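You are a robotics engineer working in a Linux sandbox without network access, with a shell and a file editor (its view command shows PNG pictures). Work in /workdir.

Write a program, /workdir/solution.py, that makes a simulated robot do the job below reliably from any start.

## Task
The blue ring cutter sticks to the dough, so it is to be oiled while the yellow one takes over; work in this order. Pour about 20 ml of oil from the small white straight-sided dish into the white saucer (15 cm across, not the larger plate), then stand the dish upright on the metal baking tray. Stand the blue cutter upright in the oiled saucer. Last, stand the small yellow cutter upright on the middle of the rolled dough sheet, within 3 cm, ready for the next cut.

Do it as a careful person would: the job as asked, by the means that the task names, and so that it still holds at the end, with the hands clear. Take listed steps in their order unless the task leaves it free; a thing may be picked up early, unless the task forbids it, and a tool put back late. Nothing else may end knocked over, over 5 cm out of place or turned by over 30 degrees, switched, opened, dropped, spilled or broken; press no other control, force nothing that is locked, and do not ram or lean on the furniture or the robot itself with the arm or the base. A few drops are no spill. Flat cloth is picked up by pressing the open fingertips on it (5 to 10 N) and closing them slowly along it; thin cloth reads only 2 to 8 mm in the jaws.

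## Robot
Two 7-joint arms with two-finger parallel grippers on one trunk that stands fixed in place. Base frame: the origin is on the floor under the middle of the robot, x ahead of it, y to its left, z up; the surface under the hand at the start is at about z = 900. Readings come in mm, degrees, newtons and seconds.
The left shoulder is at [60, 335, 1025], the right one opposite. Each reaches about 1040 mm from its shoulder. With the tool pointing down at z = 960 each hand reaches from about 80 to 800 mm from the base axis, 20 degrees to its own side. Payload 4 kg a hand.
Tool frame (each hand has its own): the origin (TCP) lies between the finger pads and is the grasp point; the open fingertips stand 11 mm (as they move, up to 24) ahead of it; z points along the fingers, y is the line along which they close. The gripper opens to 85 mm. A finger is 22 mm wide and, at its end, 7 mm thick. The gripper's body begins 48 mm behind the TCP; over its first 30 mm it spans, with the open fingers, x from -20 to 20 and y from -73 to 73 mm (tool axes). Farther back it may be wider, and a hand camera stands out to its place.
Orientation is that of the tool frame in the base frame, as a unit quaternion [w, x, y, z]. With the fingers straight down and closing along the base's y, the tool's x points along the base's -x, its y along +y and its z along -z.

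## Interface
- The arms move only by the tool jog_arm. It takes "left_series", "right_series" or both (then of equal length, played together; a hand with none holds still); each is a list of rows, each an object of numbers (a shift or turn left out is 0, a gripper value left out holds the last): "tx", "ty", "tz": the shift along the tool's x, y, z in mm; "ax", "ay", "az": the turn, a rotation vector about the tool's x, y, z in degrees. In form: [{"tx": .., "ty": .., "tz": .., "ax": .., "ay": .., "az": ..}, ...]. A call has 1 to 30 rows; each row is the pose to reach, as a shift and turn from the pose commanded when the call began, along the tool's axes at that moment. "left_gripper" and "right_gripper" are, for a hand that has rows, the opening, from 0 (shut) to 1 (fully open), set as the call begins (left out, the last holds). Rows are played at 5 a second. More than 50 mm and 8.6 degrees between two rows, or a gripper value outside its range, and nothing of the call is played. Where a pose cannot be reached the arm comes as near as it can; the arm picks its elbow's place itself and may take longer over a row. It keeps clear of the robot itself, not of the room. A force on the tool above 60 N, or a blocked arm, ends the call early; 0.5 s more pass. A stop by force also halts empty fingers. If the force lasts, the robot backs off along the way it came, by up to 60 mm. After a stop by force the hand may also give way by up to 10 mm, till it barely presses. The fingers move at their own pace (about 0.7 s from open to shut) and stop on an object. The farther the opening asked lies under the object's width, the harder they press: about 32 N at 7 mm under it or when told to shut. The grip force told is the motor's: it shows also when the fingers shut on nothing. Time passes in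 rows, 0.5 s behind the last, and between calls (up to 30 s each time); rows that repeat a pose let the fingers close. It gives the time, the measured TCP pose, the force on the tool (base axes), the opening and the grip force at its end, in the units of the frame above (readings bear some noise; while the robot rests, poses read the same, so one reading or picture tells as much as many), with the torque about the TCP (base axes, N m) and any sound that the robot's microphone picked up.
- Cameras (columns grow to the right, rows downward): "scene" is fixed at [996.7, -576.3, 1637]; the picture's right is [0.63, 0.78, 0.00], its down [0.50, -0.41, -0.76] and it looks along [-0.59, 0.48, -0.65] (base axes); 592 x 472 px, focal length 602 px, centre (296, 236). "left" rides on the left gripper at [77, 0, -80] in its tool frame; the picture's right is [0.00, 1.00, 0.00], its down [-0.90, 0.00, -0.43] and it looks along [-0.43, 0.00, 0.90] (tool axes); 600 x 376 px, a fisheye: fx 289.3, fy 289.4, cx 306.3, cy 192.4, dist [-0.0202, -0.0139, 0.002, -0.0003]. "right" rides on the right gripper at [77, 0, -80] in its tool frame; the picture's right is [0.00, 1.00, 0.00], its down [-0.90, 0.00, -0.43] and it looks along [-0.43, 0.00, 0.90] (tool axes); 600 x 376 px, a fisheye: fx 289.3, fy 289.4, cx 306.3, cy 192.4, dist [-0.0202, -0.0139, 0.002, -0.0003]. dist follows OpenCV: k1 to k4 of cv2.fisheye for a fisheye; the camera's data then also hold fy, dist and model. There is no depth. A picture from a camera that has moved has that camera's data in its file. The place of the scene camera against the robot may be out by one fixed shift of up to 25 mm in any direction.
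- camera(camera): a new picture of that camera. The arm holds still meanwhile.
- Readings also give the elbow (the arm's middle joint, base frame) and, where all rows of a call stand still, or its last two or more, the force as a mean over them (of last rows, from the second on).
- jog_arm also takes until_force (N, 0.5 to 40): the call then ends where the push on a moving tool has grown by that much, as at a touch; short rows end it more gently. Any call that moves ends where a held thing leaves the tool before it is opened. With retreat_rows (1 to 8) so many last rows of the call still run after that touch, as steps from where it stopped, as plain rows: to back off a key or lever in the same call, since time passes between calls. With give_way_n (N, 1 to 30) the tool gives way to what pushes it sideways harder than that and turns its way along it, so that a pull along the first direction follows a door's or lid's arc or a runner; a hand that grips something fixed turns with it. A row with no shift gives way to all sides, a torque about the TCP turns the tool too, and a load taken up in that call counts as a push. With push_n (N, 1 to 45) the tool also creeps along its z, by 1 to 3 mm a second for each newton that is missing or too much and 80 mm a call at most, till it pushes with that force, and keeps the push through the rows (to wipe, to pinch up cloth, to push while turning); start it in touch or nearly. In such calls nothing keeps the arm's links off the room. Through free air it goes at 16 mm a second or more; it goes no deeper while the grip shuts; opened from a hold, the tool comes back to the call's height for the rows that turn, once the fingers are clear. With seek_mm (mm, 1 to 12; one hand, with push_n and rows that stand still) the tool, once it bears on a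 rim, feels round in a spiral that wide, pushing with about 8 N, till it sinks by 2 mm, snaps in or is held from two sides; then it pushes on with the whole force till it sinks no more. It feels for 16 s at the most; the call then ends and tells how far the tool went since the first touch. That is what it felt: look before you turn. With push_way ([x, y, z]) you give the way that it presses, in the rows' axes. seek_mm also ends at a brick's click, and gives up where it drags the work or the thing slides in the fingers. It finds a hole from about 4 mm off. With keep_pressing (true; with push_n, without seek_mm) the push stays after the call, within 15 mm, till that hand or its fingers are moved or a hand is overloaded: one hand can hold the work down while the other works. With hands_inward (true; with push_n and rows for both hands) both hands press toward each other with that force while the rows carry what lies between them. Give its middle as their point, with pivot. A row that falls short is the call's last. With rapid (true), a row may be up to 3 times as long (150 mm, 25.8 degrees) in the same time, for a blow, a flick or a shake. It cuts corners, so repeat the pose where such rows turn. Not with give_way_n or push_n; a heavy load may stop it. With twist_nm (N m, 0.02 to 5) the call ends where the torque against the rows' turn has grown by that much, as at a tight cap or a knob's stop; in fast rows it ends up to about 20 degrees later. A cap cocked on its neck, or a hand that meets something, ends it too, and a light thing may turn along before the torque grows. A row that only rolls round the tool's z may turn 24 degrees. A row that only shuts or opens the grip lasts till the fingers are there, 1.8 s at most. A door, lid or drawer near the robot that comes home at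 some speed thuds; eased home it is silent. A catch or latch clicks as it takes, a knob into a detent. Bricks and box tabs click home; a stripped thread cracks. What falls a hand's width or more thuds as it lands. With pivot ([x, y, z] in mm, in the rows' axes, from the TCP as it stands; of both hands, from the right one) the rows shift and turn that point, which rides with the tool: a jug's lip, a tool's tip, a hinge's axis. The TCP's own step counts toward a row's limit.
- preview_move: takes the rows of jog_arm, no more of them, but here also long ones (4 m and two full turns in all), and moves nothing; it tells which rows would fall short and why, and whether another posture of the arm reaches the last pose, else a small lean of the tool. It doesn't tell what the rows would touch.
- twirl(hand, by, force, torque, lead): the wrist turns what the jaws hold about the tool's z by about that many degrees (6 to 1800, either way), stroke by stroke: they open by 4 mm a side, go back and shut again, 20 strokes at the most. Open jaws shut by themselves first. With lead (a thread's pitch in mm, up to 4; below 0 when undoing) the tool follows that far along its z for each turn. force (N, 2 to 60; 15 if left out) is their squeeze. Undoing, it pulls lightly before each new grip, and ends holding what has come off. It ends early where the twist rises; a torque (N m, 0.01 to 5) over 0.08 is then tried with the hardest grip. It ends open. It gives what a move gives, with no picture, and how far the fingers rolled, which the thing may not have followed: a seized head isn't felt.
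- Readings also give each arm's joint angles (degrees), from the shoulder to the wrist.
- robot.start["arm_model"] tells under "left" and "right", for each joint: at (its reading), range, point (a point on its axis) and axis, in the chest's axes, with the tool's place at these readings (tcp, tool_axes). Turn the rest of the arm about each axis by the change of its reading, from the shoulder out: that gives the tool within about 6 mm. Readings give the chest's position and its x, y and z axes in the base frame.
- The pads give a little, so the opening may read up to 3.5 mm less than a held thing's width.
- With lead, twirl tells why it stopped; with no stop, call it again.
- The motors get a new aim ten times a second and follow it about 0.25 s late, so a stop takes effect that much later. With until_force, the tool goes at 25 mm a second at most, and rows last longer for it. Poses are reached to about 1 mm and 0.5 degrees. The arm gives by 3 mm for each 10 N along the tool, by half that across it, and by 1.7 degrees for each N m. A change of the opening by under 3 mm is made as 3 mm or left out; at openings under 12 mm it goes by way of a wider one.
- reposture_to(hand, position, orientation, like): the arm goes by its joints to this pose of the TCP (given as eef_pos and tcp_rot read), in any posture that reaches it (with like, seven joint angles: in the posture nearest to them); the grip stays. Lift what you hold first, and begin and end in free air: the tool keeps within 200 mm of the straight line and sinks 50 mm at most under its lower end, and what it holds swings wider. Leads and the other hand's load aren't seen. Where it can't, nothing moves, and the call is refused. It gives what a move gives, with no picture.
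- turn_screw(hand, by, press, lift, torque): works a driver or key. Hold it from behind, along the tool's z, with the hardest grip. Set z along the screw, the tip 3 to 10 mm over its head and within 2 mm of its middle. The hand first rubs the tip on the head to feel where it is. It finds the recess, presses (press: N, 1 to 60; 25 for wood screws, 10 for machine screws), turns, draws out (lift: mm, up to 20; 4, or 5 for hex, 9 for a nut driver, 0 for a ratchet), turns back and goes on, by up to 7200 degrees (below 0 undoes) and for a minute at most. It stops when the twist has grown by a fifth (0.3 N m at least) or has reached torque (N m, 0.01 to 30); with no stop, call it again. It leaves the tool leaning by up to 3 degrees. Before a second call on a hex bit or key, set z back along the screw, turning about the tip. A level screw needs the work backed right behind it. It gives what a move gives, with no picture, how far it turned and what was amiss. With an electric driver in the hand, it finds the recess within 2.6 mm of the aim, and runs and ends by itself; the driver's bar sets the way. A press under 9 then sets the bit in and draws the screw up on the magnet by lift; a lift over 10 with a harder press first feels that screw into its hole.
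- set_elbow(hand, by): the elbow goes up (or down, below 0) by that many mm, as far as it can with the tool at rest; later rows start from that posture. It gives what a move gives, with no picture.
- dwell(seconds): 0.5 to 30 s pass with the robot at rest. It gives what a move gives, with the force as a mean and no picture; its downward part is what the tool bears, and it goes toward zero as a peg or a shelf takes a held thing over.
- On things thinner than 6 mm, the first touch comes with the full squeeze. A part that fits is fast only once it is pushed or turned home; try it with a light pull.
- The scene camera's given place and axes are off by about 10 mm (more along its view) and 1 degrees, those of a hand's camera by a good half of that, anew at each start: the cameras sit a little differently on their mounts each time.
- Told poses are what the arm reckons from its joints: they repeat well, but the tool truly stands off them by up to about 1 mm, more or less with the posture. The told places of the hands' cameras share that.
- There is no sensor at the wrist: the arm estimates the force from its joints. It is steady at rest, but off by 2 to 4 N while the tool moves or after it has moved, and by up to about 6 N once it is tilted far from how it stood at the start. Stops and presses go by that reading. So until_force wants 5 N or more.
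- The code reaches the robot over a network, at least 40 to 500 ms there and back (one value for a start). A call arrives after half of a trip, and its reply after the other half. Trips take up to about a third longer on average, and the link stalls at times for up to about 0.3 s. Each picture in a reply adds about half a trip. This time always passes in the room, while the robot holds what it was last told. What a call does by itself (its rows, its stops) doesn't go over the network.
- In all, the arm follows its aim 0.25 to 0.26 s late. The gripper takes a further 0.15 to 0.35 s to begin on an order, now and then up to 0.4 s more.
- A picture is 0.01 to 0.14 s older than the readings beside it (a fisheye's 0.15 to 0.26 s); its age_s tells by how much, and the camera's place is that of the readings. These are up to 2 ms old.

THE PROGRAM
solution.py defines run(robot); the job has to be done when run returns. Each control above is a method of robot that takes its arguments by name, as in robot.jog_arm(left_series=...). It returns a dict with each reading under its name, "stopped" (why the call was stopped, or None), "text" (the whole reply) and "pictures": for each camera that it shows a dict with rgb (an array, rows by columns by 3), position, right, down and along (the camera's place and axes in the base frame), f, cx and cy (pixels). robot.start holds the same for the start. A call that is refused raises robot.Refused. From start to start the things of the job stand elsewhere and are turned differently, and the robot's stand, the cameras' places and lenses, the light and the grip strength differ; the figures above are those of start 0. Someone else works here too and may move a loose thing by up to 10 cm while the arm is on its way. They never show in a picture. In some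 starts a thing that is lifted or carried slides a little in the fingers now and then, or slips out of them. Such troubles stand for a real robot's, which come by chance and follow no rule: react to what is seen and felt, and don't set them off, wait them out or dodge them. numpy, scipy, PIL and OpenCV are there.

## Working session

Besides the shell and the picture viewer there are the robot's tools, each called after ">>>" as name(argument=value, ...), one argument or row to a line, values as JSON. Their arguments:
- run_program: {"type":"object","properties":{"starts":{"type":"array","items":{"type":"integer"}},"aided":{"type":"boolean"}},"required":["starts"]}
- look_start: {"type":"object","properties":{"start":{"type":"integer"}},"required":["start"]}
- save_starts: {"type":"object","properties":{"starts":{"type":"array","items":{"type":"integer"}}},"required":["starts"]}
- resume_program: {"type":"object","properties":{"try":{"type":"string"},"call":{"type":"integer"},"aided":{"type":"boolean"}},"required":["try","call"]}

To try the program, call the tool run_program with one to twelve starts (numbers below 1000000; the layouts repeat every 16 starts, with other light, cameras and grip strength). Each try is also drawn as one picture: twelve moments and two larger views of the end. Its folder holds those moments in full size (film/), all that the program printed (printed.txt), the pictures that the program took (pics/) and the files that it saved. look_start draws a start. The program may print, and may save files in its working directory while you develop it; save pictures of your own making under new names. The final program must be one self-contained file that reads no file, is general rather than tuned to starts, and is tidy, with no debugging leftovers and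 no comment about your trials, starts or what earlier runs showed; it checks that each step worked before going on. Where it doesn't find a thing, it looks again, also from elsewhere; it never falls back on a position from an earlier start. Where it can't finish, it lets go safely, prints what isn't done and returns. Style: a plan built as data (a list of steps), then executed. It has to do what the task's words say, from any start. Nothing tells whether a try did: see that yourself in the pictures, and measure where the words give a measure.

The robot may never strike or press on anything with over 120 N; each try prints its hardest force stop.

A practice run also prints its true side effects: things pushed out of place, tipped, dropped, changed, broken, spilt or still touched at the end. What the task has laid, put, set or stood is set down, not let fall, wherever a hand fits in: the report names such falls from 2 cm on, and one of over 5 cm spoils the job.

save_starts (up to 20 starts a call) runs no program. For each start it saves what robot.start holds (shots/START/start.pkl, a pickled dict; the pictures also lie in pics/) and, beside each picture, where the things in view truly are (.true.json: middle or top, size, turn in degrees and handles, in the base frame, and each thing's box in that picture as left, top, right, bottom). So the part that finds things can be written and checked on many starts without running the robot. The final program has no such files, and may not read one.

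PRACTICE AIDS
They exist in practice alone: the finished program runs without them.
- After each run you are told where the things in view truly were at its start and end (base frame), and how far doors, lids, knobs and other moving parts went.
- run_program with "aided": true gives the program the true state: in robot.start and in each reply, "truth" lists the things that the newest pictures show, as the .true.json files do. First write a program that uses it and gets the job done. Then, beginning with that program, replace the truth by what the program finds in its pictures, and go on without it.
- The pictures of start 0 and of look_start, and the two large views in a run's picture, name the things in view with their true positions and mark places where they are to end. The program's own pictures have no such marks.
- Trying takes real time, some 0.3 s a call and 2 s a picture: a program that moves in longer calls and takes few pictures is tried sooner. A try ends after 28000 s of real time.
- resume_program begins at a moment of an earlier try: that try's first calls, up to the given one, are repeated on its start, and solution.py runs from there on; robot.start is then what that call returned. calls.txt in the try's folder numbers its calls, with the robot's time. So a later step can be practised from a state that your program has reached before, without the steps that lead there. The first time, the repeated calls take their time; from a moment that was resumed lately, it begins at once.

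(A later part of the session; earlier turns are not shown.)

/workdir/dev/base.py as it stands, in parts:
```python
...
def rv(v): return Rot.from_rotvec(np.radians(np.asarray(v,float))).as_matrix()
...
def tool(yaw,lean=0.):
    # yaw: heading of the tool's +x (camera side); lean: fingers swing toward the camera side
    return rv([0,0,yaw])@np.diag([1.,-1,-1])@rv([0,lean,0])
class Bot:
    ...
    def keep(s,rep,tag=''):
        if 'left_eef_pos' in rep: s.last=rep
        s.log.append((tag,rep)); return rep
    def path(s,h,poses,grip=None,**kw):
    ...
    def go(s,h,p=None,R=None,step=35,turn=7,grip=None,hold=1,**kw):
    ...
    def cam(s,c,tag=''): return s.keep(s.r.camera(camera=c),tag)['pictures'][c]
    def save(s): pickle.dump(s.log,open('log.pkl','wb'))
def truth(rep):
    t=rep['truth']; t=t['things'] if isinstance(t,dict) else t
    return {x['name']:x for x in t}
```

```bash
cd /workdir; ls -R runs/002_start0 | head -60; cat runs/002_start0/calls.txt; cut -c1-900 runs/002_start0/printed.txt | head -40; ls runs
```

```text
runs/002_start0:
calls.txt
film
film.png
log.pkl
pics
printed.txt
solution.py

runs/002_start0/film:
00_0s.png
01_0s.png
02_5s.png
03_5s.png
04_10s.png
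05_10s.png
06_15s.png
07_15s.png
08_17s.png
09_17s.png
10_17s.png
11_17s.png

runs/002_start0/pics:
000_left.json
000_left.png
000_right.json
000_right.png
000_scene.json
000_scene.png
007_left.json
007_left.png
009_left.json
009_left.png
011_left.json
011_left.png
015_right.json
015_right.png
018_right.json
018_right.png
019_scene.json
019_scene.png
1 5.4 s jog_arm
2 5.5 s preview_move
3 5.5 s preview_move
4 5.6 s preview_move
5 7.2 s jog_arm
6 7.3 s camera
7 9.0 s jog_arm
8 9.1 s camera
9 10.3 s jog_arm
10 10.4 s camera
11 12.4 s jog_arm
12 15.4 s jog_arm
13 15.5 s camera
14 17.1 s jog_arm
15 17.1 s camera
16 17.3 s camera
[{'name': 'oil dish', 'centre': [386.0, 60.0, 923.0], 'size': [90.0, 88.0, 46.0], 'yaw': -172.0, 'tilt': 0, 'foot_top_z': [900.0, 946.0]}, {'name': 'saucer', 'centre': [459.0, -92.0, 910.0], 'size': [150.0, 148.0, 20.0], 'yaw': 2.0, 'tilt': 0, 'foot_top_z': [900.0, 920.0]}, {'name': 'baking tray', 'centre': [455.0, 320.0, 909.0], 'size': [390.0, 270.0, 18.0], 'yaw': -90.0, 'tilt': 0, 'foot_top_z': [900.0, 918.0]}, {'name': 'round dough cutter', 'centre': [702.0, -82.0, 925.0], 'size': [61.0, 61.0, 34.0], 'yaw': -83.0, 'tilt': 0, 'foot_top_z': [908.0, 942.0]}, {'name': 'small dough cutter', 'centre': [382.0, -464.0, 917.0], 'size': [47.0, 47.0, 34.0], 'yaw': -57.0, 'tilt': 0, 'foot_top_z': [900.0, 934.0]}, {'name': 'dough sheet', 'centre': [789.0, -116.0, 904.0], 'corners': [[894.0, -230.0, 908.0], [882.0, -17.0, 908.0], [676.0, 16.0, 908.0], [667.0, -244.0, 908.0]], 'top_z': 908.0}, {'na
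right go [ 400. -400. 1150.] err [ 0.7 -0.3  0.8] 0.11 q [-69.3, 30.0, -98.0, 80.9, 30.4, 101.9, 156.9] F [-0.3, 0.7, -0.9] open 85.2 0.1 t 5.4
clock: 5.4
left_eef_pos: [436.7, 144.6, 1130.2]
left_tcp_rot: [0.0, 0.0, 1.0, 0.0]
left_ft_force: [0.6, -0.3, 0.4]
left_wrist_torque: [-0.08, 0.11, -0.07]
left_opening: 85.2
left_grasp_force: 0.0
left_joint angles: [4.7, 17.1, -30.9, 73.2, 8.7, 92.0, 145.8]
left_elbow: [181.0, 325.8, 1427.9]
right_eef_pos: [400.7, -400.3, 1150.8]
right_tcp_rot: [0.0, 0.001, 1.0, 0.0]
right_ft_force: [-0.3, 0.7, -0.9]
right_wrist_torque: [-0.08, -0.12, 0.02]
right_opening: 85.2
right_grasp_force: 0.1
right_joint angles: [-69.3, 30.0, -98.0, 80.9, 30.4, 101.9, 156.9]
right_elbow: [120.0, -526.1, 1391.9]
right joints allow a turn about the tool's z of: [360.0, -40.0]
chest position: [-0.2, -0.1, 1024.7]
chest axes: [[1.0, 0.0, 0.0], [0.0, 1.0, 0.0], [0.0, 0.0, 1.0]]
['stopped', 'text', 'clock', 'left_eef_pos', 'left_tcp_rot', 'left_ft_force', 'left_wrist_torque', 'left_opening', 'left_grasp_force', 'left_joint angles', 'left_elbow', 'right_eef_pos', 'right_tcp_rot', 'right_ft_force', 'right_wrist_torque', 'right_opening', 'right_grasp_force', 'right_joint angles', 'right_elbow', "right joints allow a turn about the tool's z of", 'chest position', 'chest axes', 'truth', 'pictures'] []
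{'stopped': None, 'text': 'right hand would fall short: row 1 (row 1: joint 7 at its end (1 is at the shoulder); short by 202.0 mm and 0.0 degrees; no clear posture reaches the last pose from here)', 'right hand would fall short': 'row 1 (row 1: joint 7 at its end (1 is at the shoulder); short by 202.0 mm and 0.0 degrees; no clear posture reaches the last pose from here)', 'truth': [{'name': 'oil dish', 'centre': [386.0, 60.0, 923.0], 'size': [90.0, 88.0, 46.0], 'yaw': -172.0, 'tilt': 0, 'foot_top_z': [900.0, 946.0]}, {'name': 'saucer', 'centre': [459.0, -92.0, 910.0], 'size': [150.0, 148.0, 20.0], 'yaw': 2.0, 'tilt': 0, 'foot_top_z': [900.0, 920.0]}, {'name': 'baking tray', 'centre': [455.0, 320.0, 909.0], 'size': [390.0, 270.0, 18.0], 'yaw': -90.0, 'tilt': 0, 'foot_top_z': [900.0, 918.0]}, {'name': 'round dough cutter', 'centre': [702.0, -82.0, 925.0], 'size': [61.0, 61.0, 34.0], 'yaw'
{'stopped': None, 'text': 'every row is in reach', 'every row is in reach': '', 'truth': [{'name': 'oil dish', 'centre': [386.0, 60.0, 923.0], 'size': [90.0, 88.0, 46.0], 'yaw': -172.0, 'tilt': 0, 'foot_top_z': [900.0, 946.0]}, {'name': 'saucer', 'centre': [459.0, -92.0, 910.0], 'size': [150.0, 148.0, 20.0], 'yaw': 2.0, 'tilt': 0, 'foot_top_z': [900.0, 920.0]}, {'name': 'baking tray', 'centre': [455.0, 320.0, 909.0], 'size': [390.0, 270.0, 18.0], 'yaw': -90.0, 'tilt': 0, 'foot_top_z': [900.0, 918.0]}, {'name': 'round dough cutter', 'centre': [702.0, -82.0, 925.0], 'size': [61.0, 61.0, 34.0], 'yaw': -83.0, 'tilt': 0, 'foot_top_z': [908.0, 942.0]}, {'name': 'small dough cutter', 'centre': [382.0, -464.0, 917.0], 'size': [47.0, 47.0, 34.0], 'yaw': -57.0, 'tilt': 0, 'foot_top_z': [900.0, 934.0]}, {'name': 'dough sheet', 'centre': [789.0, -116.0, 904.0], 'corners': [[894.0, -230.0, 908.0], [8
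{'stopped': None, 'text': 'right hand would fall short: row 2 (row 2: joint 6, 7 at its end (1 is at the shoulder); short by 1.0 mm and 46.0 degrees; another posture of the arm reaches the last pose)', 'right hand would fall short': 'row 2 (row 2: joint 6, 7 at its end (1 is at the shoulder); short by 1.0 mm and 46.0 degrees; another posture of the arm reaches the last pose)', 'truth': [{'name': 'oil dish', 'centre': [386.0, 60.0, 923.0], 'size': [90.0, 88.0, 46.0], 'yaw': -172.0, 'tilt': 0, 'foot_top_z': [900.0, 946.0]}, {'name': 'saucer', 'centre': [459.0, -92.0, 910.0], 'size': [150.0, 148.0, 20.0], 'yaw': 2.0, 'tilt': 0, 'foot_top_z': [900.0, 920.0]}, {'name': 'baking tray', 'centre': [455.0, 320.0, 909.0], 'size': [390.0, 270.0, 18.0], 'yaw': -90.0, 'tilt': 0, 'foot_top_z': [900.0, 918.0]}, {'name': 'round dough cutter', 'centre': [702.0, -82.0, 925.0], 'size': [61.0, 61.0, 34.0], '
left go [ 463.   60. 1030.] err [-0.3 -0.1 -0.3] 0.11 q [15.2, 28.2, -30.6, 76.4, 14.3, 79.3, 134.5] F [0.6, -0.1, 0.4] open 85.2 0.1 t 7.2
dict_keys(['stopped', 'text', 'taken', 'truth', 'pictures']) taken
left go [406.  60. 975.] err [-0.1  0.1  0.1] 0.0 q [16.0, 24.8, -31.7, 92.5, 14.0, 66.7, 129.1] F [1.2, -0.4, -0.9] open 85.2 0.0 t 9.0
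left go [356.  60. 975.] err [0.  0.2 0.1] 0.0 q [17.2, 20.1, -33.5, 99.6, 12.2, 64.0, 125.5] F [0.4, 0.2, -0.4] open 85.2 0.0 t 10.3
left go [ 386.  210. 1100.] err [-0.4  0.7  0. ] 0.11 q [-5.8, 6.2, -28.9, 90.9, 3.0, 83.7, 156.7] F [0.9, 1.3, -1.5] open 85.2 0.2 t 12.4
right go [ 489.  -92. 1020.] err [-0.7  0.9  0.3] 0.16 q [-5.0, 41.2, -67.6, 76.0, 37.6, 86.4, 121.0] F [-1.3, 0.7, 0.5] open 85.2 0.0 t 15.4
right go [399. -92. 960.] err [-0.1 -0.4 -0.1] 0.16 q [-8.3, 36.3, -69.4, 98.3, 35.9, 71.2, 110.1] F [0.2, 0.0, -0.8] open 85.2 0.1 t 17.1
002_start0
```

View /workdir/runs/002_start0/film.png

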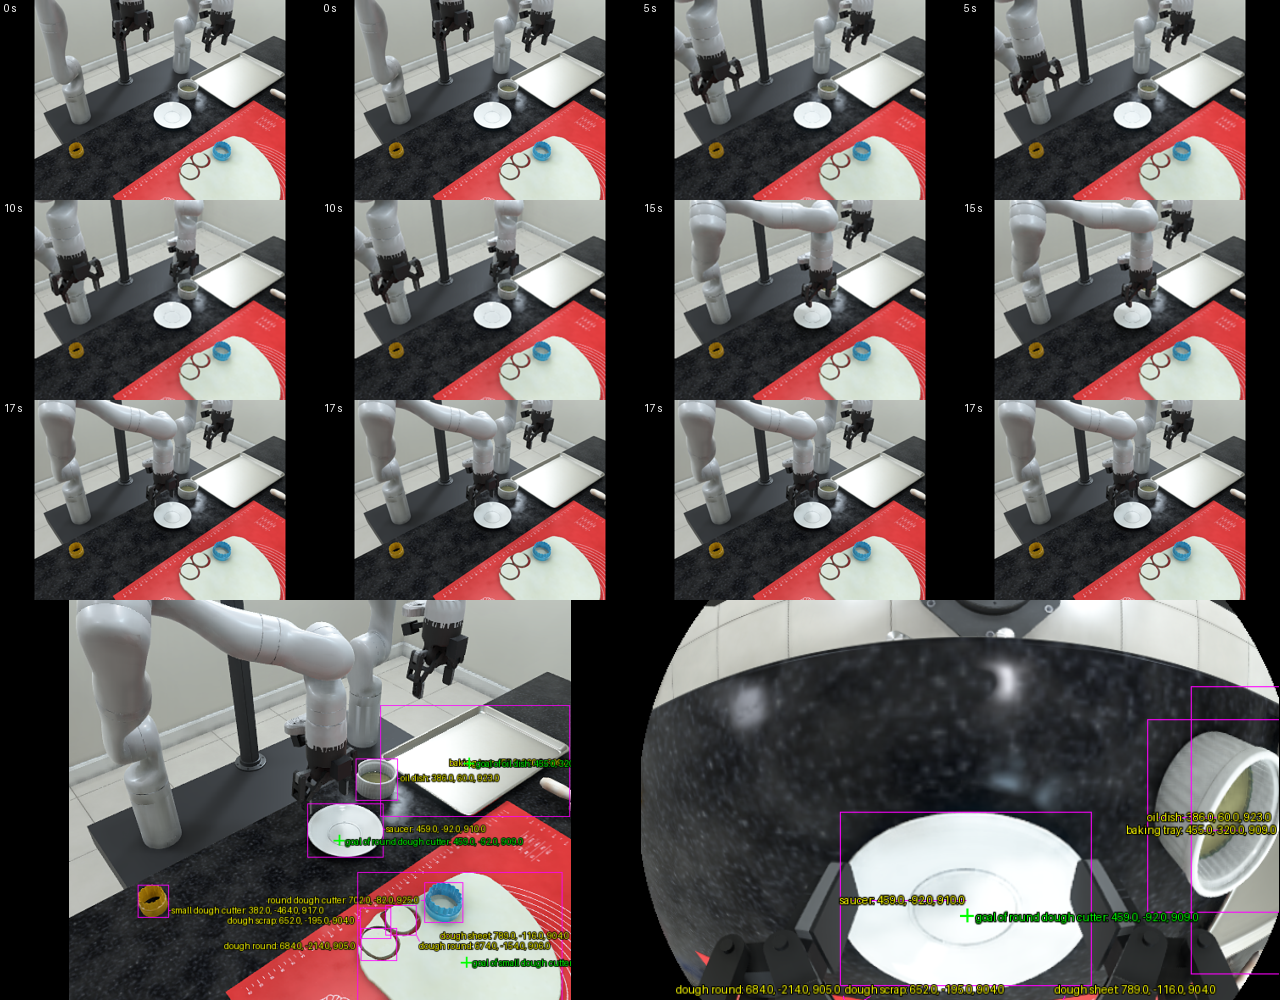

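```bash
cd /workdir; cat > dev/tile.py <<'E'
import sys,cv2,numpy as np,os
def tile(ims,cols,out,scale=1.0,labels=None):
    ims=[cv2.resize(i,None,fx=scale,fy=scale,interpolation=cv2.INTER_CUBIC if scale>1 else cv2.INTER_AREA) for i in ims]
    h=max(i.shape[0] for i in ims); w=max(i.shape[1] for i in ims)
    rows=(len(ims)+cols-1)//cols
    o=np.zeros((rows*h,cols*w,3),np.uint8)
    for k,i in enumerate(ims):
        y,x=k//cols*h,k%cols*w
        o[y:y+i.shape[0],x:x+i.shape[1]]=i
        if labels: cv2.putText(o,str(labels[k]),(x+4,y+14),0,0.45,(0,255,255),1)
    cv2.imwrite(out,o)
if __name__=='__main__':
    cols=int(sys.argv[1]); sc=float(sys.argv[2]); fs=sys.argv[3:]
    tile([cv2.imread(f) for f in fs],cols,'/tmp/t.png',sc,[os.path.basename(f) for f in fs])
E
P=runs/002_start0/pics; python3 dev/tile.py 2 1.4 $P/007_left.png $P/009_left.png $P/011_left.png $P/015_right.png
```

```text
(no output)
```

View /tmp/t.png

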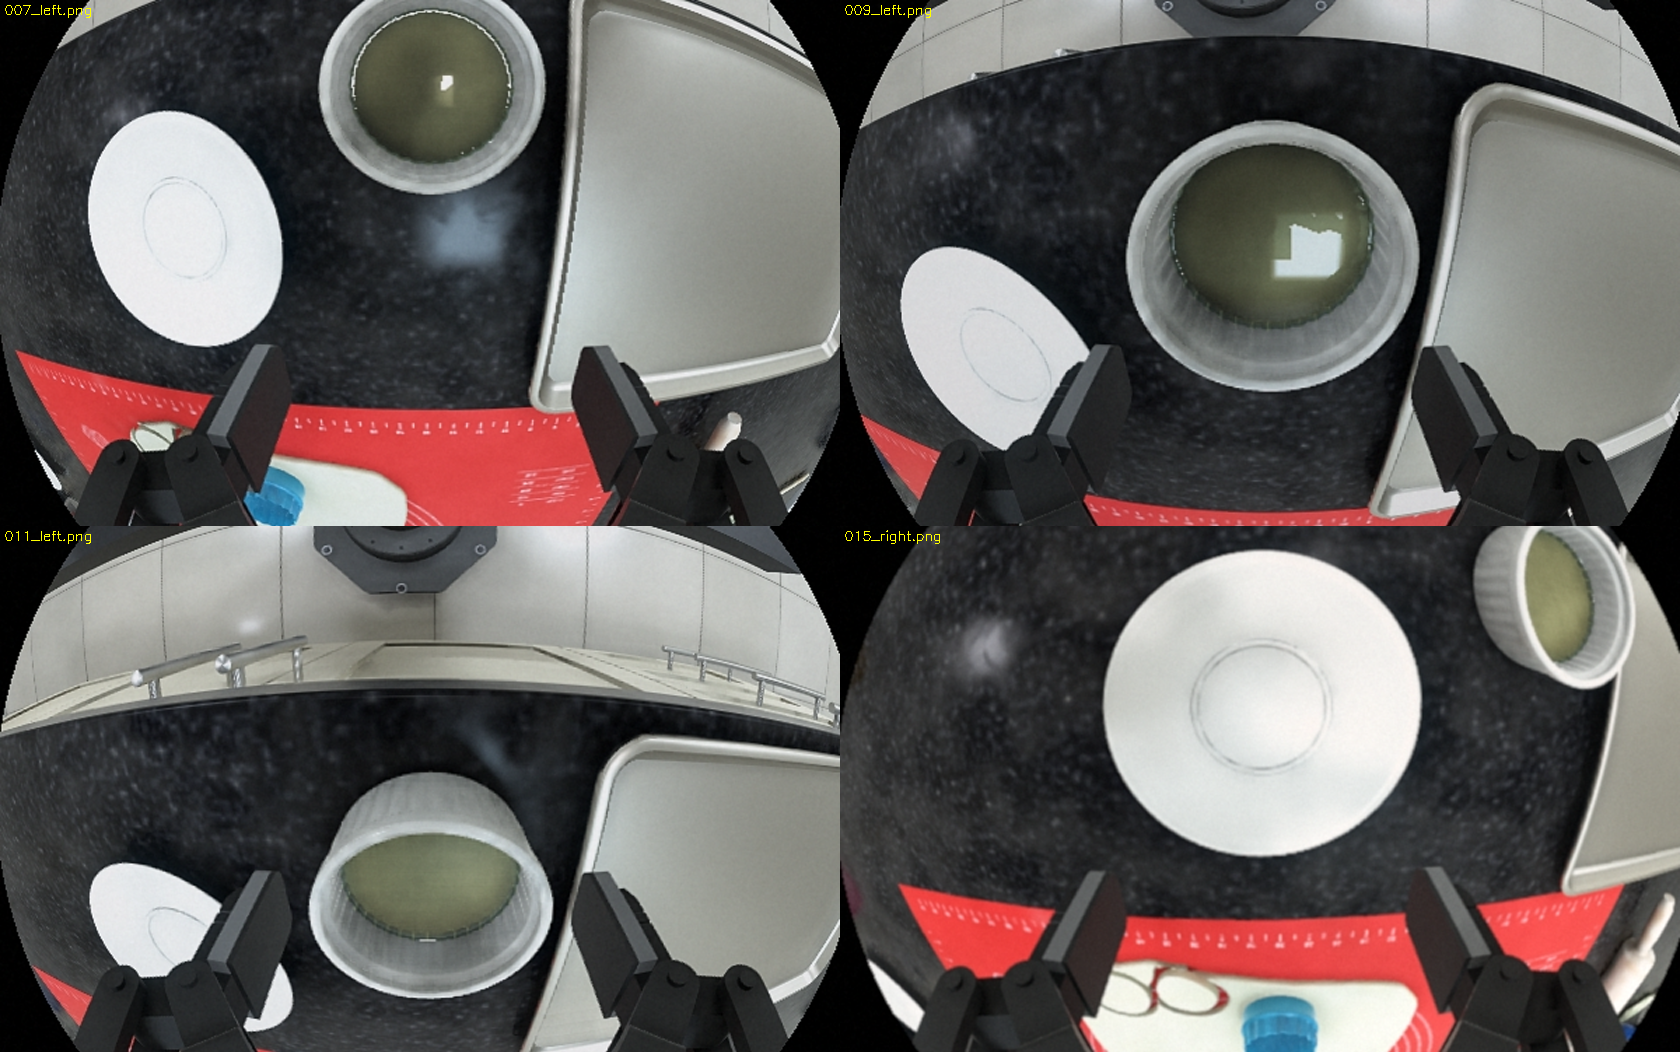

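```bash
cd /workdir; cat > dev/cam.py <<'E'
import numpy as np, cv2
class View:
    def __init__(s,pic):
        s.rgb=np.asarray(pic['rgb']); s.pos=np.array(pic['position'],float)
        A=np.array([pic['right'],pic['down'],pic['along']],float).T
        u,_,v=np.linalg.svd(A); s.A=u@v
        s.f=np.array([pic['f'],pic.get('fy',pic['f'])],float); s.c=np.array([pic['cx'],pic['cy']],float)
        s.k=np.array(pic['dist'],float) if pic.get('model')=='fisheye' else None
    def project(s,P):
        q=(np.asarray(P,float)-s.pos)@s.A
        if s.k is None: return q[...,:2]/q[...,2:]*s.f+s.c
        r=np.hypot(q[...,0],q[...,1]); t=np.arctan2(r,q[...,2]); t2=t*t
        td=t*(1+t2*(s.k[0]+t2*(s.k[1]+t2*(s.k[2]+t2*s.k[3]))))
        return q[...,:2]*(td/np.maximum(r,1e-9))[...,None]*s.f+s.c
    def rays(s,uv):
        m=(np.asarray(uv,float)-s.c)/s.f
        if s.k is None: d=np.concatenate([m,np.ones(m.shape[:-1]+(1,))],-1)
        else:
            td=np.linalg.norm(m,axis=-1); t=td.copy()
            for _ in range(8):
                t2=t*t; t=td/(1+t2*(s.k[0]+t2*(s.k[1]+t2*(s.k[2]+t2*s.k[3]))))
            d=np.concatenate([m*(np.sin(t)/np.maximum(td,1e-9))[...,None],np.cos(t)[...,None]],-1)
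        d=d@s.A.T
        return d/np.linalg.norm(d,axis=-1,keepdims=True)
    def on_plane(s,uv,z):
        d=s.rays(uv); return s.pos+d*((z-s.pos[2])/d[...,2])[...,None]
    def top(s,c,z,half,res):
        g=np.arange(-half,half+res/2,res); X,Y=np.meshgrid(g,g)
        uv=s.project(np.stack([c[0]+Y,c[1]+X,np.full_like(X,z)],-1)).astype(np.float32)
        return cv2.remap(s.rgb,uv[...,0],uv[...,1],cv2.INTER_CUBIC)
E
cat > /tmp/a.py <<'E'
import sys; sys.path.insert(0,'dev')
from cam import *; from tile import tile; import pickle
L=pickle.load(open('runs/002_start0/log.pkl','rb'))
V={t:View(list(r['pictures'].values())[0]) for t,r in L if r['pictures'] and t}
ims=[]
for n in ('dishtop','dishnear','dishnear2'):
    v=V[n]; print(n,v.pos)
    for z in (946,918):
        im=v.top([386,60],z,60,0.2)[...,::-1].copy()
        for r in ((45,40) if z==946 else (37,)):
            for a in np.arange(0,360,10): cv2.circle(im,(int(300+r*5*np.cos(np.radians(a))),int(300+r*5*np.sin(np.radians(a)))),1,(0,0,255),-1)
        ims.append(im)
tile(ims[0::2]+ims[1::2],3,'/tmp/t.png')
E
python3 /tmp/a.py
```

```text
dishtop [ 384.1   59.2 1109.6]
dishnear [ 327.3   59.5 1055. ]
dishnear2 [ 277.3   59.5 1054.7]
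```

View /tmp/t.png

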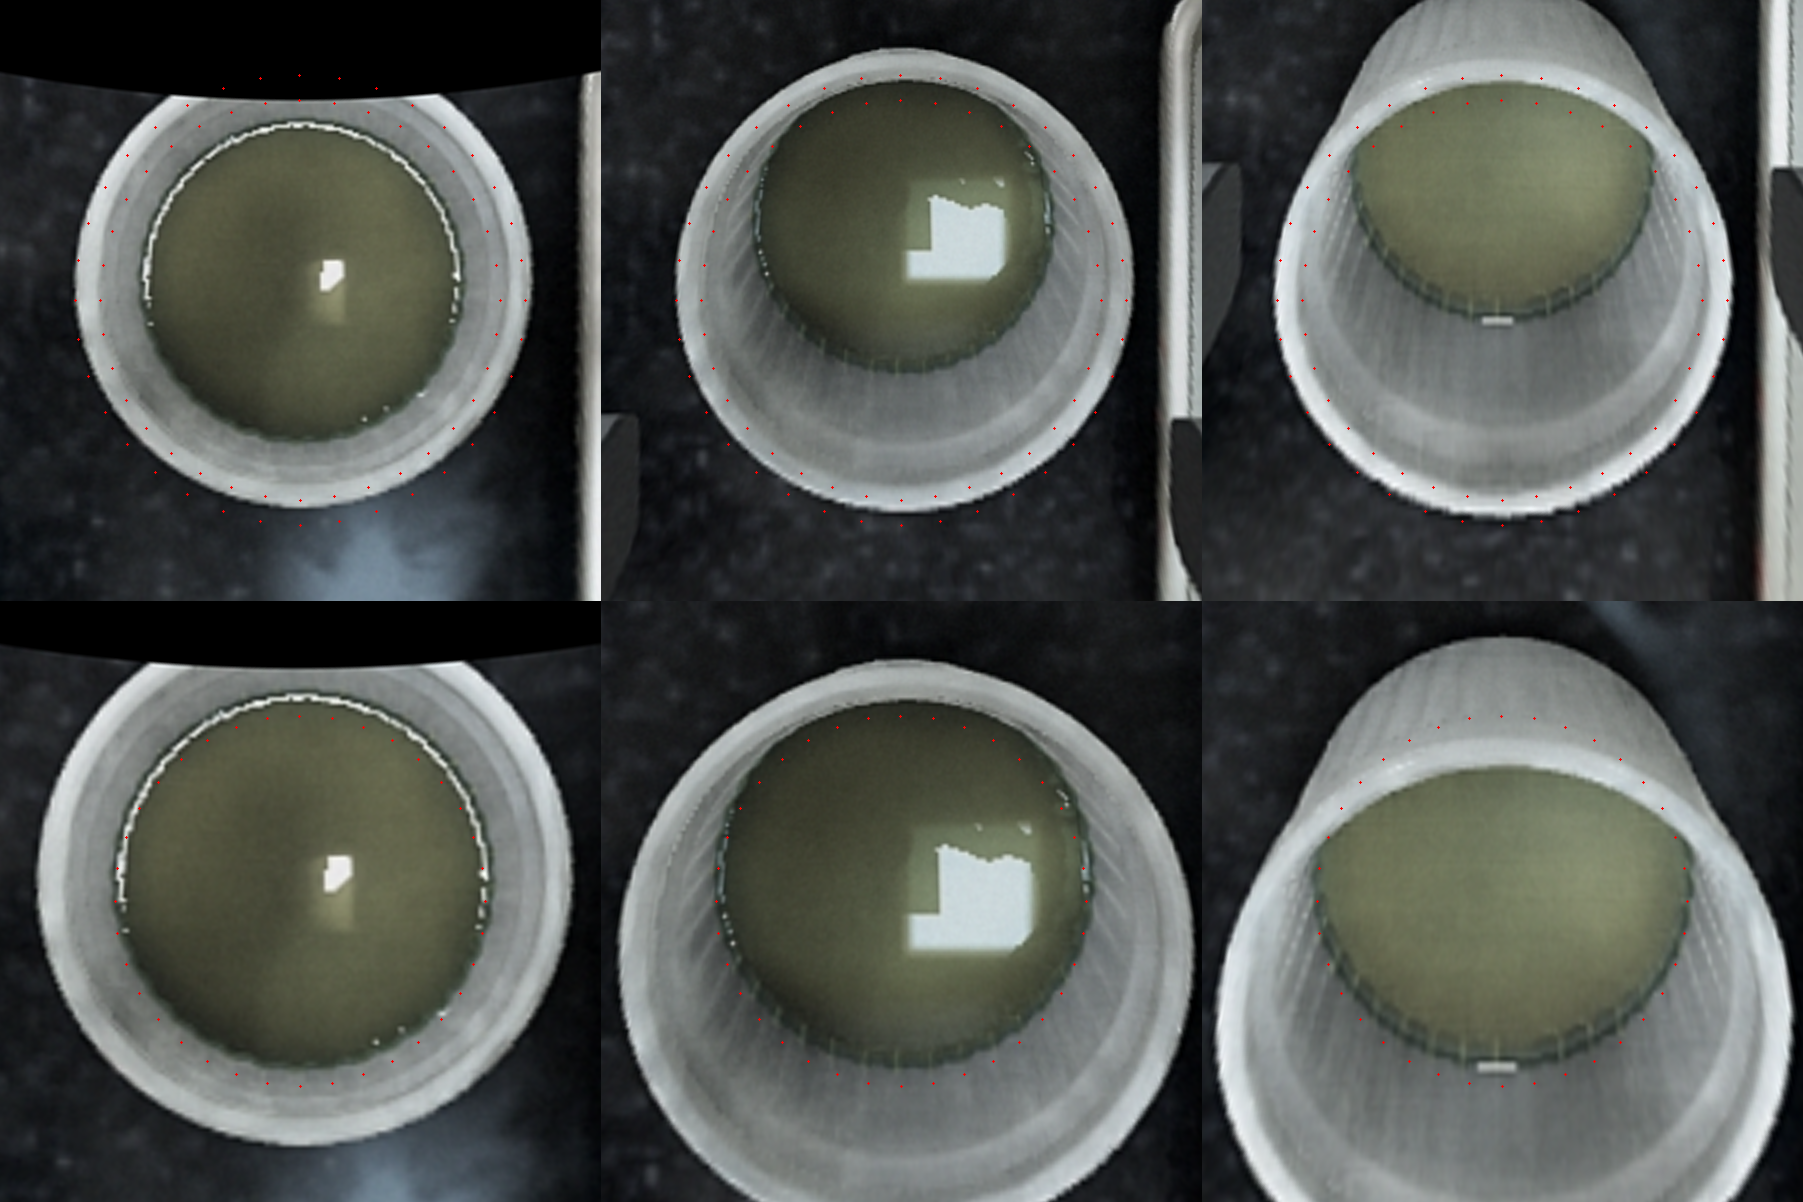

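```bash
cd /workdir; cat > dev/e2.py <<'E'
def run(robot):
    b=Bot(robot)
    T=truth(robot.start)
    d=np.array(T['oil dish']['centre']); sa=np.array(T['saucer']['centre'])
    b.go('right',[sa[0]+10,sa[1]-210,1040],tool(270,-25))
    b.cam('right','empty')
    g=np.array([d[0],d[1]-41.5,951])
    b.go('left',g+[0,0,60],tool(180),grip=0.35); b.cam('left','pre')
    b.go('left',g,step=15); b.cam('left','at')
    r=b.go('left',grip=0,hold=6); b.cam('left','closed')
    print(r['text'])
    r=b.go('left',g+[0,0,40],step=8,hold=3); b.cam('left','lifted')
    print(r['text']); print(truth(r).get('oil dish'))
    p,R=b.pose('left')
    lip0=np.array([d[0],d[1]+43,946.]); off=g-lip0; R0=tool(180)
    def pose(th):
        Q=rv([-th,0,0]); t=np.radians(th)
        lip=np.array([sa[0],sa[1],930+46*np.cos(t)])
        return lip+Q@off,Q@R0
    b.go('left',*pose(0),step=15); b.cam('left','over'); b.cam('right','over')
    th=0
    for nt in (20,30,35,40,43,46,49,52,55):
        b.path('left',[pose(a) for a in np.arange(th+1,nt+.1,1.)]); th=nt
        b.cam('right',f'R{th}a')
        r=b.keep(robot.dwell(seconds=4))
        b.cam('left',f'L{th}'); b.cam('right',f'R{th}')
        print(th,r['left_eef_pos'],r['left_ft_force'],r['left_wrist_torque'],r['left_opening'],truth(b.log[-1][1]).get('oil dish'),[k for k in r if 'sound' in k], r['left_joint angles'])
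    b.path('left',[pose(a) for a in np.arange(th-2.5,-.1,-2.5)])
    b.cam('left','after'); b.cam('right','after')
    tr=np.array(T['baking tray']['centre'])
    b.go('left',[tr[0],tr[1]-41.5,985],step=15)
    r=b.go('left',[tr[0],tr[1]-41.5,940],step=3,until_force=6)
    print(r['text'])
    b.go('left',grip=0.35,hold=4)
    b.go('left',[tr[0],tr[1]-41.5,1020]); b.go('left',[tr[0]+20,tr[1],980],grip=1); b.cam('left','end')
    b.go('right',[sa[0]+30,sa[1],1020],tool(180)); b.cam('right','endtop')
    print(b.log[-1][1]['truth'])
    b.save()
E
cat dev/base.py dev/e2.py > solution.py
```

```text
(no output)
```

>>> run_program(
  starts=[0],
  aided=true,
)

```text
start 0: the program ran to its end; ended at 105 s after 71 calls; force stops 0; side effects: none; picture: runs/003_start0/film.png
truly, at the start (base frame, mm): oil dish middle [386.0, 60.0, 923.0], turned -172.0 degrees; saucer middle [459.0, -92.0, 910.0], turned 2.0 degrees; baking tray middle [455.0, 320.0, 909.0], turned -90.0 degrees; round dough cutter middle [702.0, -82.0, 925.0], turned -83.0 degrees; small dough cutter middle [382.0, -464.0, 917.0], turned -57.0 degrees; dough sheet middle [789.0, -116.0, 904.0]; dough scrap middle [652.0, -195.0, 904.0]; dough round middle [674.0, -154.0, 906.0]
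truly, at the end (base frame, mm): oil dish middle [385.0, 58.0, 923.0], turned -171.0 degrees; saucer middle [459.0, -92.0, 910.0], turned 2.0 degrees; baking tray middle [455.0, 320.0, 909.0], turned -90.0 degrees; round dough cutter middle [702.0, -82.0, 925.0], turned -83.0 degrees; small dough cutter middle [382.0, -464.0, 917.0], turned -57.0 degrees; dough sheet middle [789.0, -116.0, 904.0]; dough scrap middle [652.0, -195.0, 904.0]; dough round middle [674.0, -154.0, 906.0]; dough round middle [684.0, -214.0, 905.0]; rolling pin middle [830.0, 340.0, 928.0], turned 2.0 degrees; silicone baking mat middle [850.0, -100.0, 900.0], its own corners [[599.0, 250.0, 900.0], [598.0, -450.0, 900.0], [1101.0, -450.0, 900.0], [1102.0, 250.0, 900.0]], 99% lying open
. ] 0.0 q [-15.1, 22.2, -30.4, 103.4, 13.1, 58.4, 159.5] F [2.0, 1.1, 0.3] open 30.0 0.1 t 98.6
left go [ 455.   278.5 1020. ] err [-0.7 -0.3  0. ] 0.41 q [-17.1, 16.8, -32.2, 94.4, 9.6, 71.6, 163.0] F [1.4, -0.1, -1.3] open 30.0 0.1 t 100.0
left go [475. 320. 980.] err [-0.5 -0.2  0.1] 0.16 q [-20.6, 21.2, -30.3, 96.4, 11.8, 65.8, 167.2] F [0.5, 1.2, -0.1] open 85.2 0.1 t 101.7
right go [ 489.  -92. 1020.] err [-0.2  0.  -0.6] 0.26 q [168.5, -54.0, 87.2, 79.2, 55.0, 98.7, 108.7] F [-0.8, -0.9, -0.2] open 85.2 0.0 t 104.8
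[{'name': 'oil dish', 'centre': [385.0, 58.0, 923.0], 'size': [90.0, 88.0, 46.0], 'yaw': -171.0, 'tilt': 0, 'foot_top_z': [900.0, 946.0]}, {'name': 'saucer', 'centre': [459.0, -92.0, 910.0], 'size': [150.0, 148.0, 20.0], 'yaw': 2.0, 'tilt': 0, 'foot_top_z': [900.0, 920.0]}, {'name': 'baking tray', 'centre': [455.0, 320.0, 909.0], 'size': [390.0, 270.0, 18.0], 'yaw': -90.0, 'tilt': 0, 'foot_top_z': [900.0, 918.0]}, {'name': 'round dough cutter', 'centre': [702.0, -82.0, 925.0], 'size': [61.0, 61.0, 34.0], 'yaw': -83.0, 'tilt': 0, 'foot_top_z': [908.0, 942.0]}, {'name': 'small dough cutter', 'centre': [382.0, -464.0, 917.0], 'size': [47.0, 47.0, 34.0], 'yaw': -57.0, 'tilt': 0, 'foot_top_z': [900.0, 934.0]}, {'name': 'dough sheet', 'centre': [789.0, -116.0, 904.0], 'corners': [[894.0, -230.0, 908.0], [882.0, -17.0, 908.0], [676.0, 16.0, 908.0], [667.0, -244.0, 908.0]], 'top_z': 908.0}, {'name': 'dough scrap', 'centre': [652.0, -195.0, 904.0], 'corners': [[656.0, -229.0, 907.0], [668.0, -184.0, 901.0], [641.0, -170.0, 901.0], [655.0, -229.0, 907.0]], 'top_z': 907.0}, {'name': 'dough round', 'centre': [674.0, -154.0, 906.0], 'corners': [[695.0, -138.0, 909.0], [660.0, -132.0, 907.0], [653.0, -169.0, 910.0], [688.0, -175.0, 909.0]], 'top_z': 915.0}, {'name': 'dough round', 'centre': [684.0, -214.0, 905.0], 'corners': [[705.0, -231.0, 901.0], [706.0, -196.0, 901.0], [665.0, -194.0, 901.0], [664.0, -234.0, 901.0]], 'top_z': 909.0}, {'name': 'rolling pin', 'centre': [830.0, 340.0, 928.0], 'size': [420.0, 55.0, 55.0], 'yaw': 2.0, 'tilt': 0, 'foot_top_z': [900.0, 955.0], 'handles': [[660.0, 334.0, 928.0], [1000.0, 346.0, 928.0]]}, {'name': 'silicone baking mat', 'centre': [850.0, -100.0, 900.0], 'corners': [[1101.0, -450.0, 900.0], [1102.0, 250.0, 900.0], [599.0, 250.0, 900.0], [598.0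, -450.0, 900.0]], 'top_z': 900.0, 'own_corners': [[599.0, 250.0, 900.0], [598.0, -450.0, 900.0], [1101.0, -450.0, 900.0], [1102.0, 250.0, 900.0]], 'lies_open': 0.99}]
```

```bash
cd /workdir; cut -c1-260 runs/003_start0/printed.txt | grep -v '^right_\|^chest' | head -70; cat > dev/show.py <<'E'
import sys,pickle; sys.path.insert(0,'/workdir/dev')
from tile import tile
run,cols,sc=sys.argv[1],int(sys.argv[2]),float(sys.argv[3])
L=pickle.load(open(f'/workdir/runs/{run}/log.pkl','rb'))
ims=[];lab=[]
for n in sys.argv[4:]:
    for t,r in L:
        for c,p in r['pictures'].items():
            if n in (t,t+':'+c): ims.append(p['rgb'][...,::-1].copy()); lab.append(t+':'+c)
tile(ims,cols,'/tmp/t.png',sc,lab)
E
python3 dev/show.py 003_start0 3 1 pre at closed lifted over L40 L55 after
```

```text
right go [ 469. -302. 1040.] err [-24.6  26.3  31.5] 17.25 q [140.5, -77.4, 37.0, 96.5, 60.4, 117.3, 175.5] F [0.0, 0.5, -0.7] open 85.2 0.1 t 6.0
left go [ 386.    18.5 1011. ] err [-0.2 -0.1 -0.5] 0.28 q [21.7, 24.6, -32.9, 86.1, 13.9, 73.3, 123.6] F [0.7, 1.0, 1.7] open 29.2 0.1 t 8.1
left go [386.   18.5 951. ] err [-0.6  0.5  0.8] 0.11 q [22.2, 27.8, -32.0, 93.0, 16.2, 63.7, 121.5] F [-0.4, 0.0, -0.2] open 29.2 0.1 t 9.8
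left go [385.4  19.  951.8] err [1.  0.2 1.3] 0.58 q [22.6, 28.1, -31.8, 92.3, 16.5, 64.7, 121.3] F [1.5, -0.7, 2.4] open 7.2 32.4 t 12.9
clock: 12.9
left_eef_pos: [386.4, 19.2, 953.1]
left_tcp_rot: [0.001, -0.001, 1.0, 0.005]
left_ft_force: [1.5, -0.7, 2.4]
left_mean force: [0.82, -0.32, 1.53]
left_wrist_torque: [0.25, 0.07, 0.13]
left_opening: 7.2
left_grasp_force: 32.4
left_joint angles: [22.6, 28.1, -31.8, 92.3, 16.5, 64.7, 121.3]
left_elbow: [242.1, 261.0, 1398.0]
left joints allow a turn about the tool's z of: [100.0, -360.0]
STOP stopped in row 6 (left hand): the held thing left the tool; the commanded pose is now the measured one
left go [386.   18.5 991. ] err [-0.5  0.1 -2.1] 0.7 q [21.4, 25.7, -33.1, 88.7, 14.6, 69.8, 123.0] F [1.4, 0.7, 0.0] open 0.0 23.3 t 14.4
clock: 14.4
left_eef_pos: [385.5, 18.6, 988.9]
left_tcp_rot: [0.0, -0.001, 1.0, -0.001]
left_ft_force: [1.4, 0.7, 0.0]
left_wrist_torque: [-0.4, 0.29, 0.17]
left_opening: 0.0
left_grasp_force: 23.3
left_joint angles: [21.4, 25.7, -33.1, 88.7, 14.6, 69.8, 123.0]
left_elbow: [230.0, 269.8, 1404.8]
left joints allow a turn about the tool's z of: [100.0, -360.0]
stopped in row 6 (left hand): the held thing left the tool; the commanded pose is now the measured one
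{'name': 'oil dish', 'centre': [385.0, 58.0, 923.0], 'size': [90.0, 88.0, 46.0], 'yaw': -171.0, 'tilt': 0, 'foot_top_z': [900.0, 946.0]}
left go [ 459.  -176.5  981. ] err [-0.4  0.6 -0.2] 0.16 q [43.9, 54.0, -27.9, 36.7, 22.3, 92.5, 119.7] F [1.1, 1.3, -0.1] open 0.0 23.2 t 18.1
20 [459.4, -170.3, 1007.1] [0.5, -1.1, 0.6] [-0.14, 0.07, 0.14] 0.0 {'name': 'oil dish', 'centre': [385.0, 58.0, 923.0], 'size': [90.0, 88.0, 46.0], 'yaw': -171.0, 'tilt': 0, 'foot_top_z': [900.0, 946.0]} [] [26.9, 41.9, -37.4, 63.7, 13.2, 64.3, 123.1]
30 [459.5, -162.8, 1016.9] [1.7, -1.5, 0.2] [-0.1, 0.29, 0.09] 0.0 {'name': 'oil dish', 'centre': [385.0, 58.0, 923.0], 'size': [90.0, 88.0, 46.0], 'yaw': -171.0, 'tilt': 0, 'foot_top_z': [900.0, 946.0]} [] [17.0, 39.1, -43.6, 74.3, 7.8, 51.9, 128.4]
35 [458.2, -158.2, 1020.0] [1.2, -2.2, 0.5] [-0.09, 0.31, 0.13] 0.0 {'name': 'oil dish', 'centre': [385.0, 58.0, 923.0], 'size': [90.0, 88.0, 46.0], 'yaw': -171.0, 'tilt': 0, 'foot_top_z': [900.0, 946.0]} [] [11.5, 38.3, -47.4, 80.0, 5.1, 45.0, 131.8]
40 [459.2, -153.9, 1023.3] [0.6, -1.6, 1.5] [0.03, 0.13, 0.07] 0.0 {'name': 'oil dish', 'centre': [385.0, 58.0, 923.0], 'size': [90.0, 88.0, 46.0], 'yaw': -171.0, 'tilt': 0, 'foot_top_z': [900.0, 946.0]} [] [5.9, 39.0, -51.9, 84.5, 2.5, 39.1, 135.9]
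43 [458.9, -150.1, 1025.6] [1.0, -0.7, 1.3] [-0.15, 0.09, 0.17] 0.0 {'name': 'oil dish', 'centre': [385.0, 58.0, 923.0], 'size': [90.0, 88.0, 46.0], 'yaw': -171.0, 'tilt': 0, 'foot_top_z': [900.0, 946.0]} [] [2.3, 39.9, -55.1, 87.0, 0.9, 36.1, 138.5]
46 [459.3, -147.3, 1025.3] [2.9, -1.8, 0.9] [-0.03, 0.33, -0.11] 0.0 {'name': 'oil dish', 'centre': [385.0, 58.0, 923.0], 'size': [90.0, 88.0, 46.0], 'yaw': -171.0, 'tilt': 0, 'foot_top_z': [900.0, 946.0]} [] [-1.1, 41.2, -58.1, 89.9, -0.1, 32.3, 141.2]
49 [458.8, -143.8, 1027.4] [1.7, -0.5, 0.6] [-0.13, 0.21, -0.01] 0.0 {'name': 'oil dish', 'centre': [385.0, 58.0, 923.0], 'size': [90.0, 88.0, 46.0], 'yaw': -171.0, 'tilt': 0, 'foot_top_z': [900.0, 946.0]} [] [-4.6, 42.8, -61.6, 92.6, -1.0, 28.6, 143.8]
52 [459.1, -140.0, 1027.7] [2.0, -1.7, 0.7] [-0.09, 0.14, -0.06] 0.0 {'name': 'oil dish', 'centre': [385.0, 58.0, 923.0], 'size': [90.0, 88.0, 46.0], 'yaw': -171.0, 'tilt': 0, 'foot_top_z': [900.0, 946.0]} [] [-7.6, 45.0, -64.6, 94.4, -1.4, 26.4, 146.3]
55 [459.1, -136.1, 1029.1] [1.3, -1.6, 2.6] [0.16, 0.04, 0.06] 0.0 {'name': 'oil dish', 'centre': [385.0, 58.0, 923.0], 'size': [90.0, 88.0, 46.0], 'yaw': -171.0, 'tilt': 0, 'foot_top_z': [900.0, 946.0]} [] [-10.5, 47.1, -67.6, 97.1, -1.7, 22.9, 148.2]
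left go [455.  278.5 985. ] err [1.1 0.4 0.2] 0.36 q [-16.1, 19.1, -31.2, 98.3, 10.8, 66.0, 161.7] F [0.2, -1.0, -1.0] open 0.0 23.3 t 92.5
left go [455.  278.5 940. ] err [0.  0.5 0.2] 0.0 q [-15.1, 22.2, -30.4, 103.4, 13.1, 58.4, 159.6] F [2.0, 1.2, 0.3] open 0.0 23.2 t 96.5
clock: 96.5
left_eef_pos: [455.0, 279.0, 940.2]
left_tcp_rot: [-0.004, -0.001, 1.0, 0.002]
left_ft_force: [2.0, 1.2, 0.3]
left_wrist_torque: [-0.47, 0.23, 0.26]
left_opening: 0.0
left_grasp_force: 23.2
left_joint angles: [-15.1, 22.2, -30.4, 103.4, 13.1, 58.4, 159.6]
left_elbow: [209.1, 376.9, 1416.0]
left joints allow a turn about the tool's z of: [70.0, -360.0]
left go [455.  279.  940.2] err [0.1 0.  0. ] 0.0 q [-15.1, 22.2, -30.4, 103.4, 13.1, 58.4, 159.5] F [2.0, 1.1, 0.3] open 30.0 0.1 t 98.6
left go [ 455.   278.5 1020. ] err [-0.7 -0.3  0. ] 0.41 q [-17.1, 16.8, -32.2, 94.4, 9.6, 71.6, 163.0] F [1.4, -0.1, -1.3] open 30.0 0.1 t 100.0
left go [475. 320. 980.] err [-0.5 -0.2  0.1] 0.16 q [-20.6, 21.2, -30.3, 96.4, 11.8, 65.8, 167.2] F [0.5, 1.2, -0.1] open 85.2 0.1 t 101.7
right go [ 489.  -92. 1020.] err [-0.2  0.  -0.6] 0.26 q [168.5, -54.0, 87.2, 79.2, 55.0, 98.7, 108.7] F [-0.8, -0.9, -0.2] open 85.2 0.0 t 104.8
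[{'name': 'oil dish', 'centre': [385.0, 58.0, 923.0], 'size': [90.0, 88.0, 46.0], 'yaw': -171.0, 'tilt': 0, 'foot_top_z': [900.0, 946.0]}, {'name': 'saucer', 'centre': [459.0, -92.0, 910.0], 'size': [150.0, 148.0, 20.0], 'yaw': 2.0, 'tilt': 0, 'foot_top_z': [9
```

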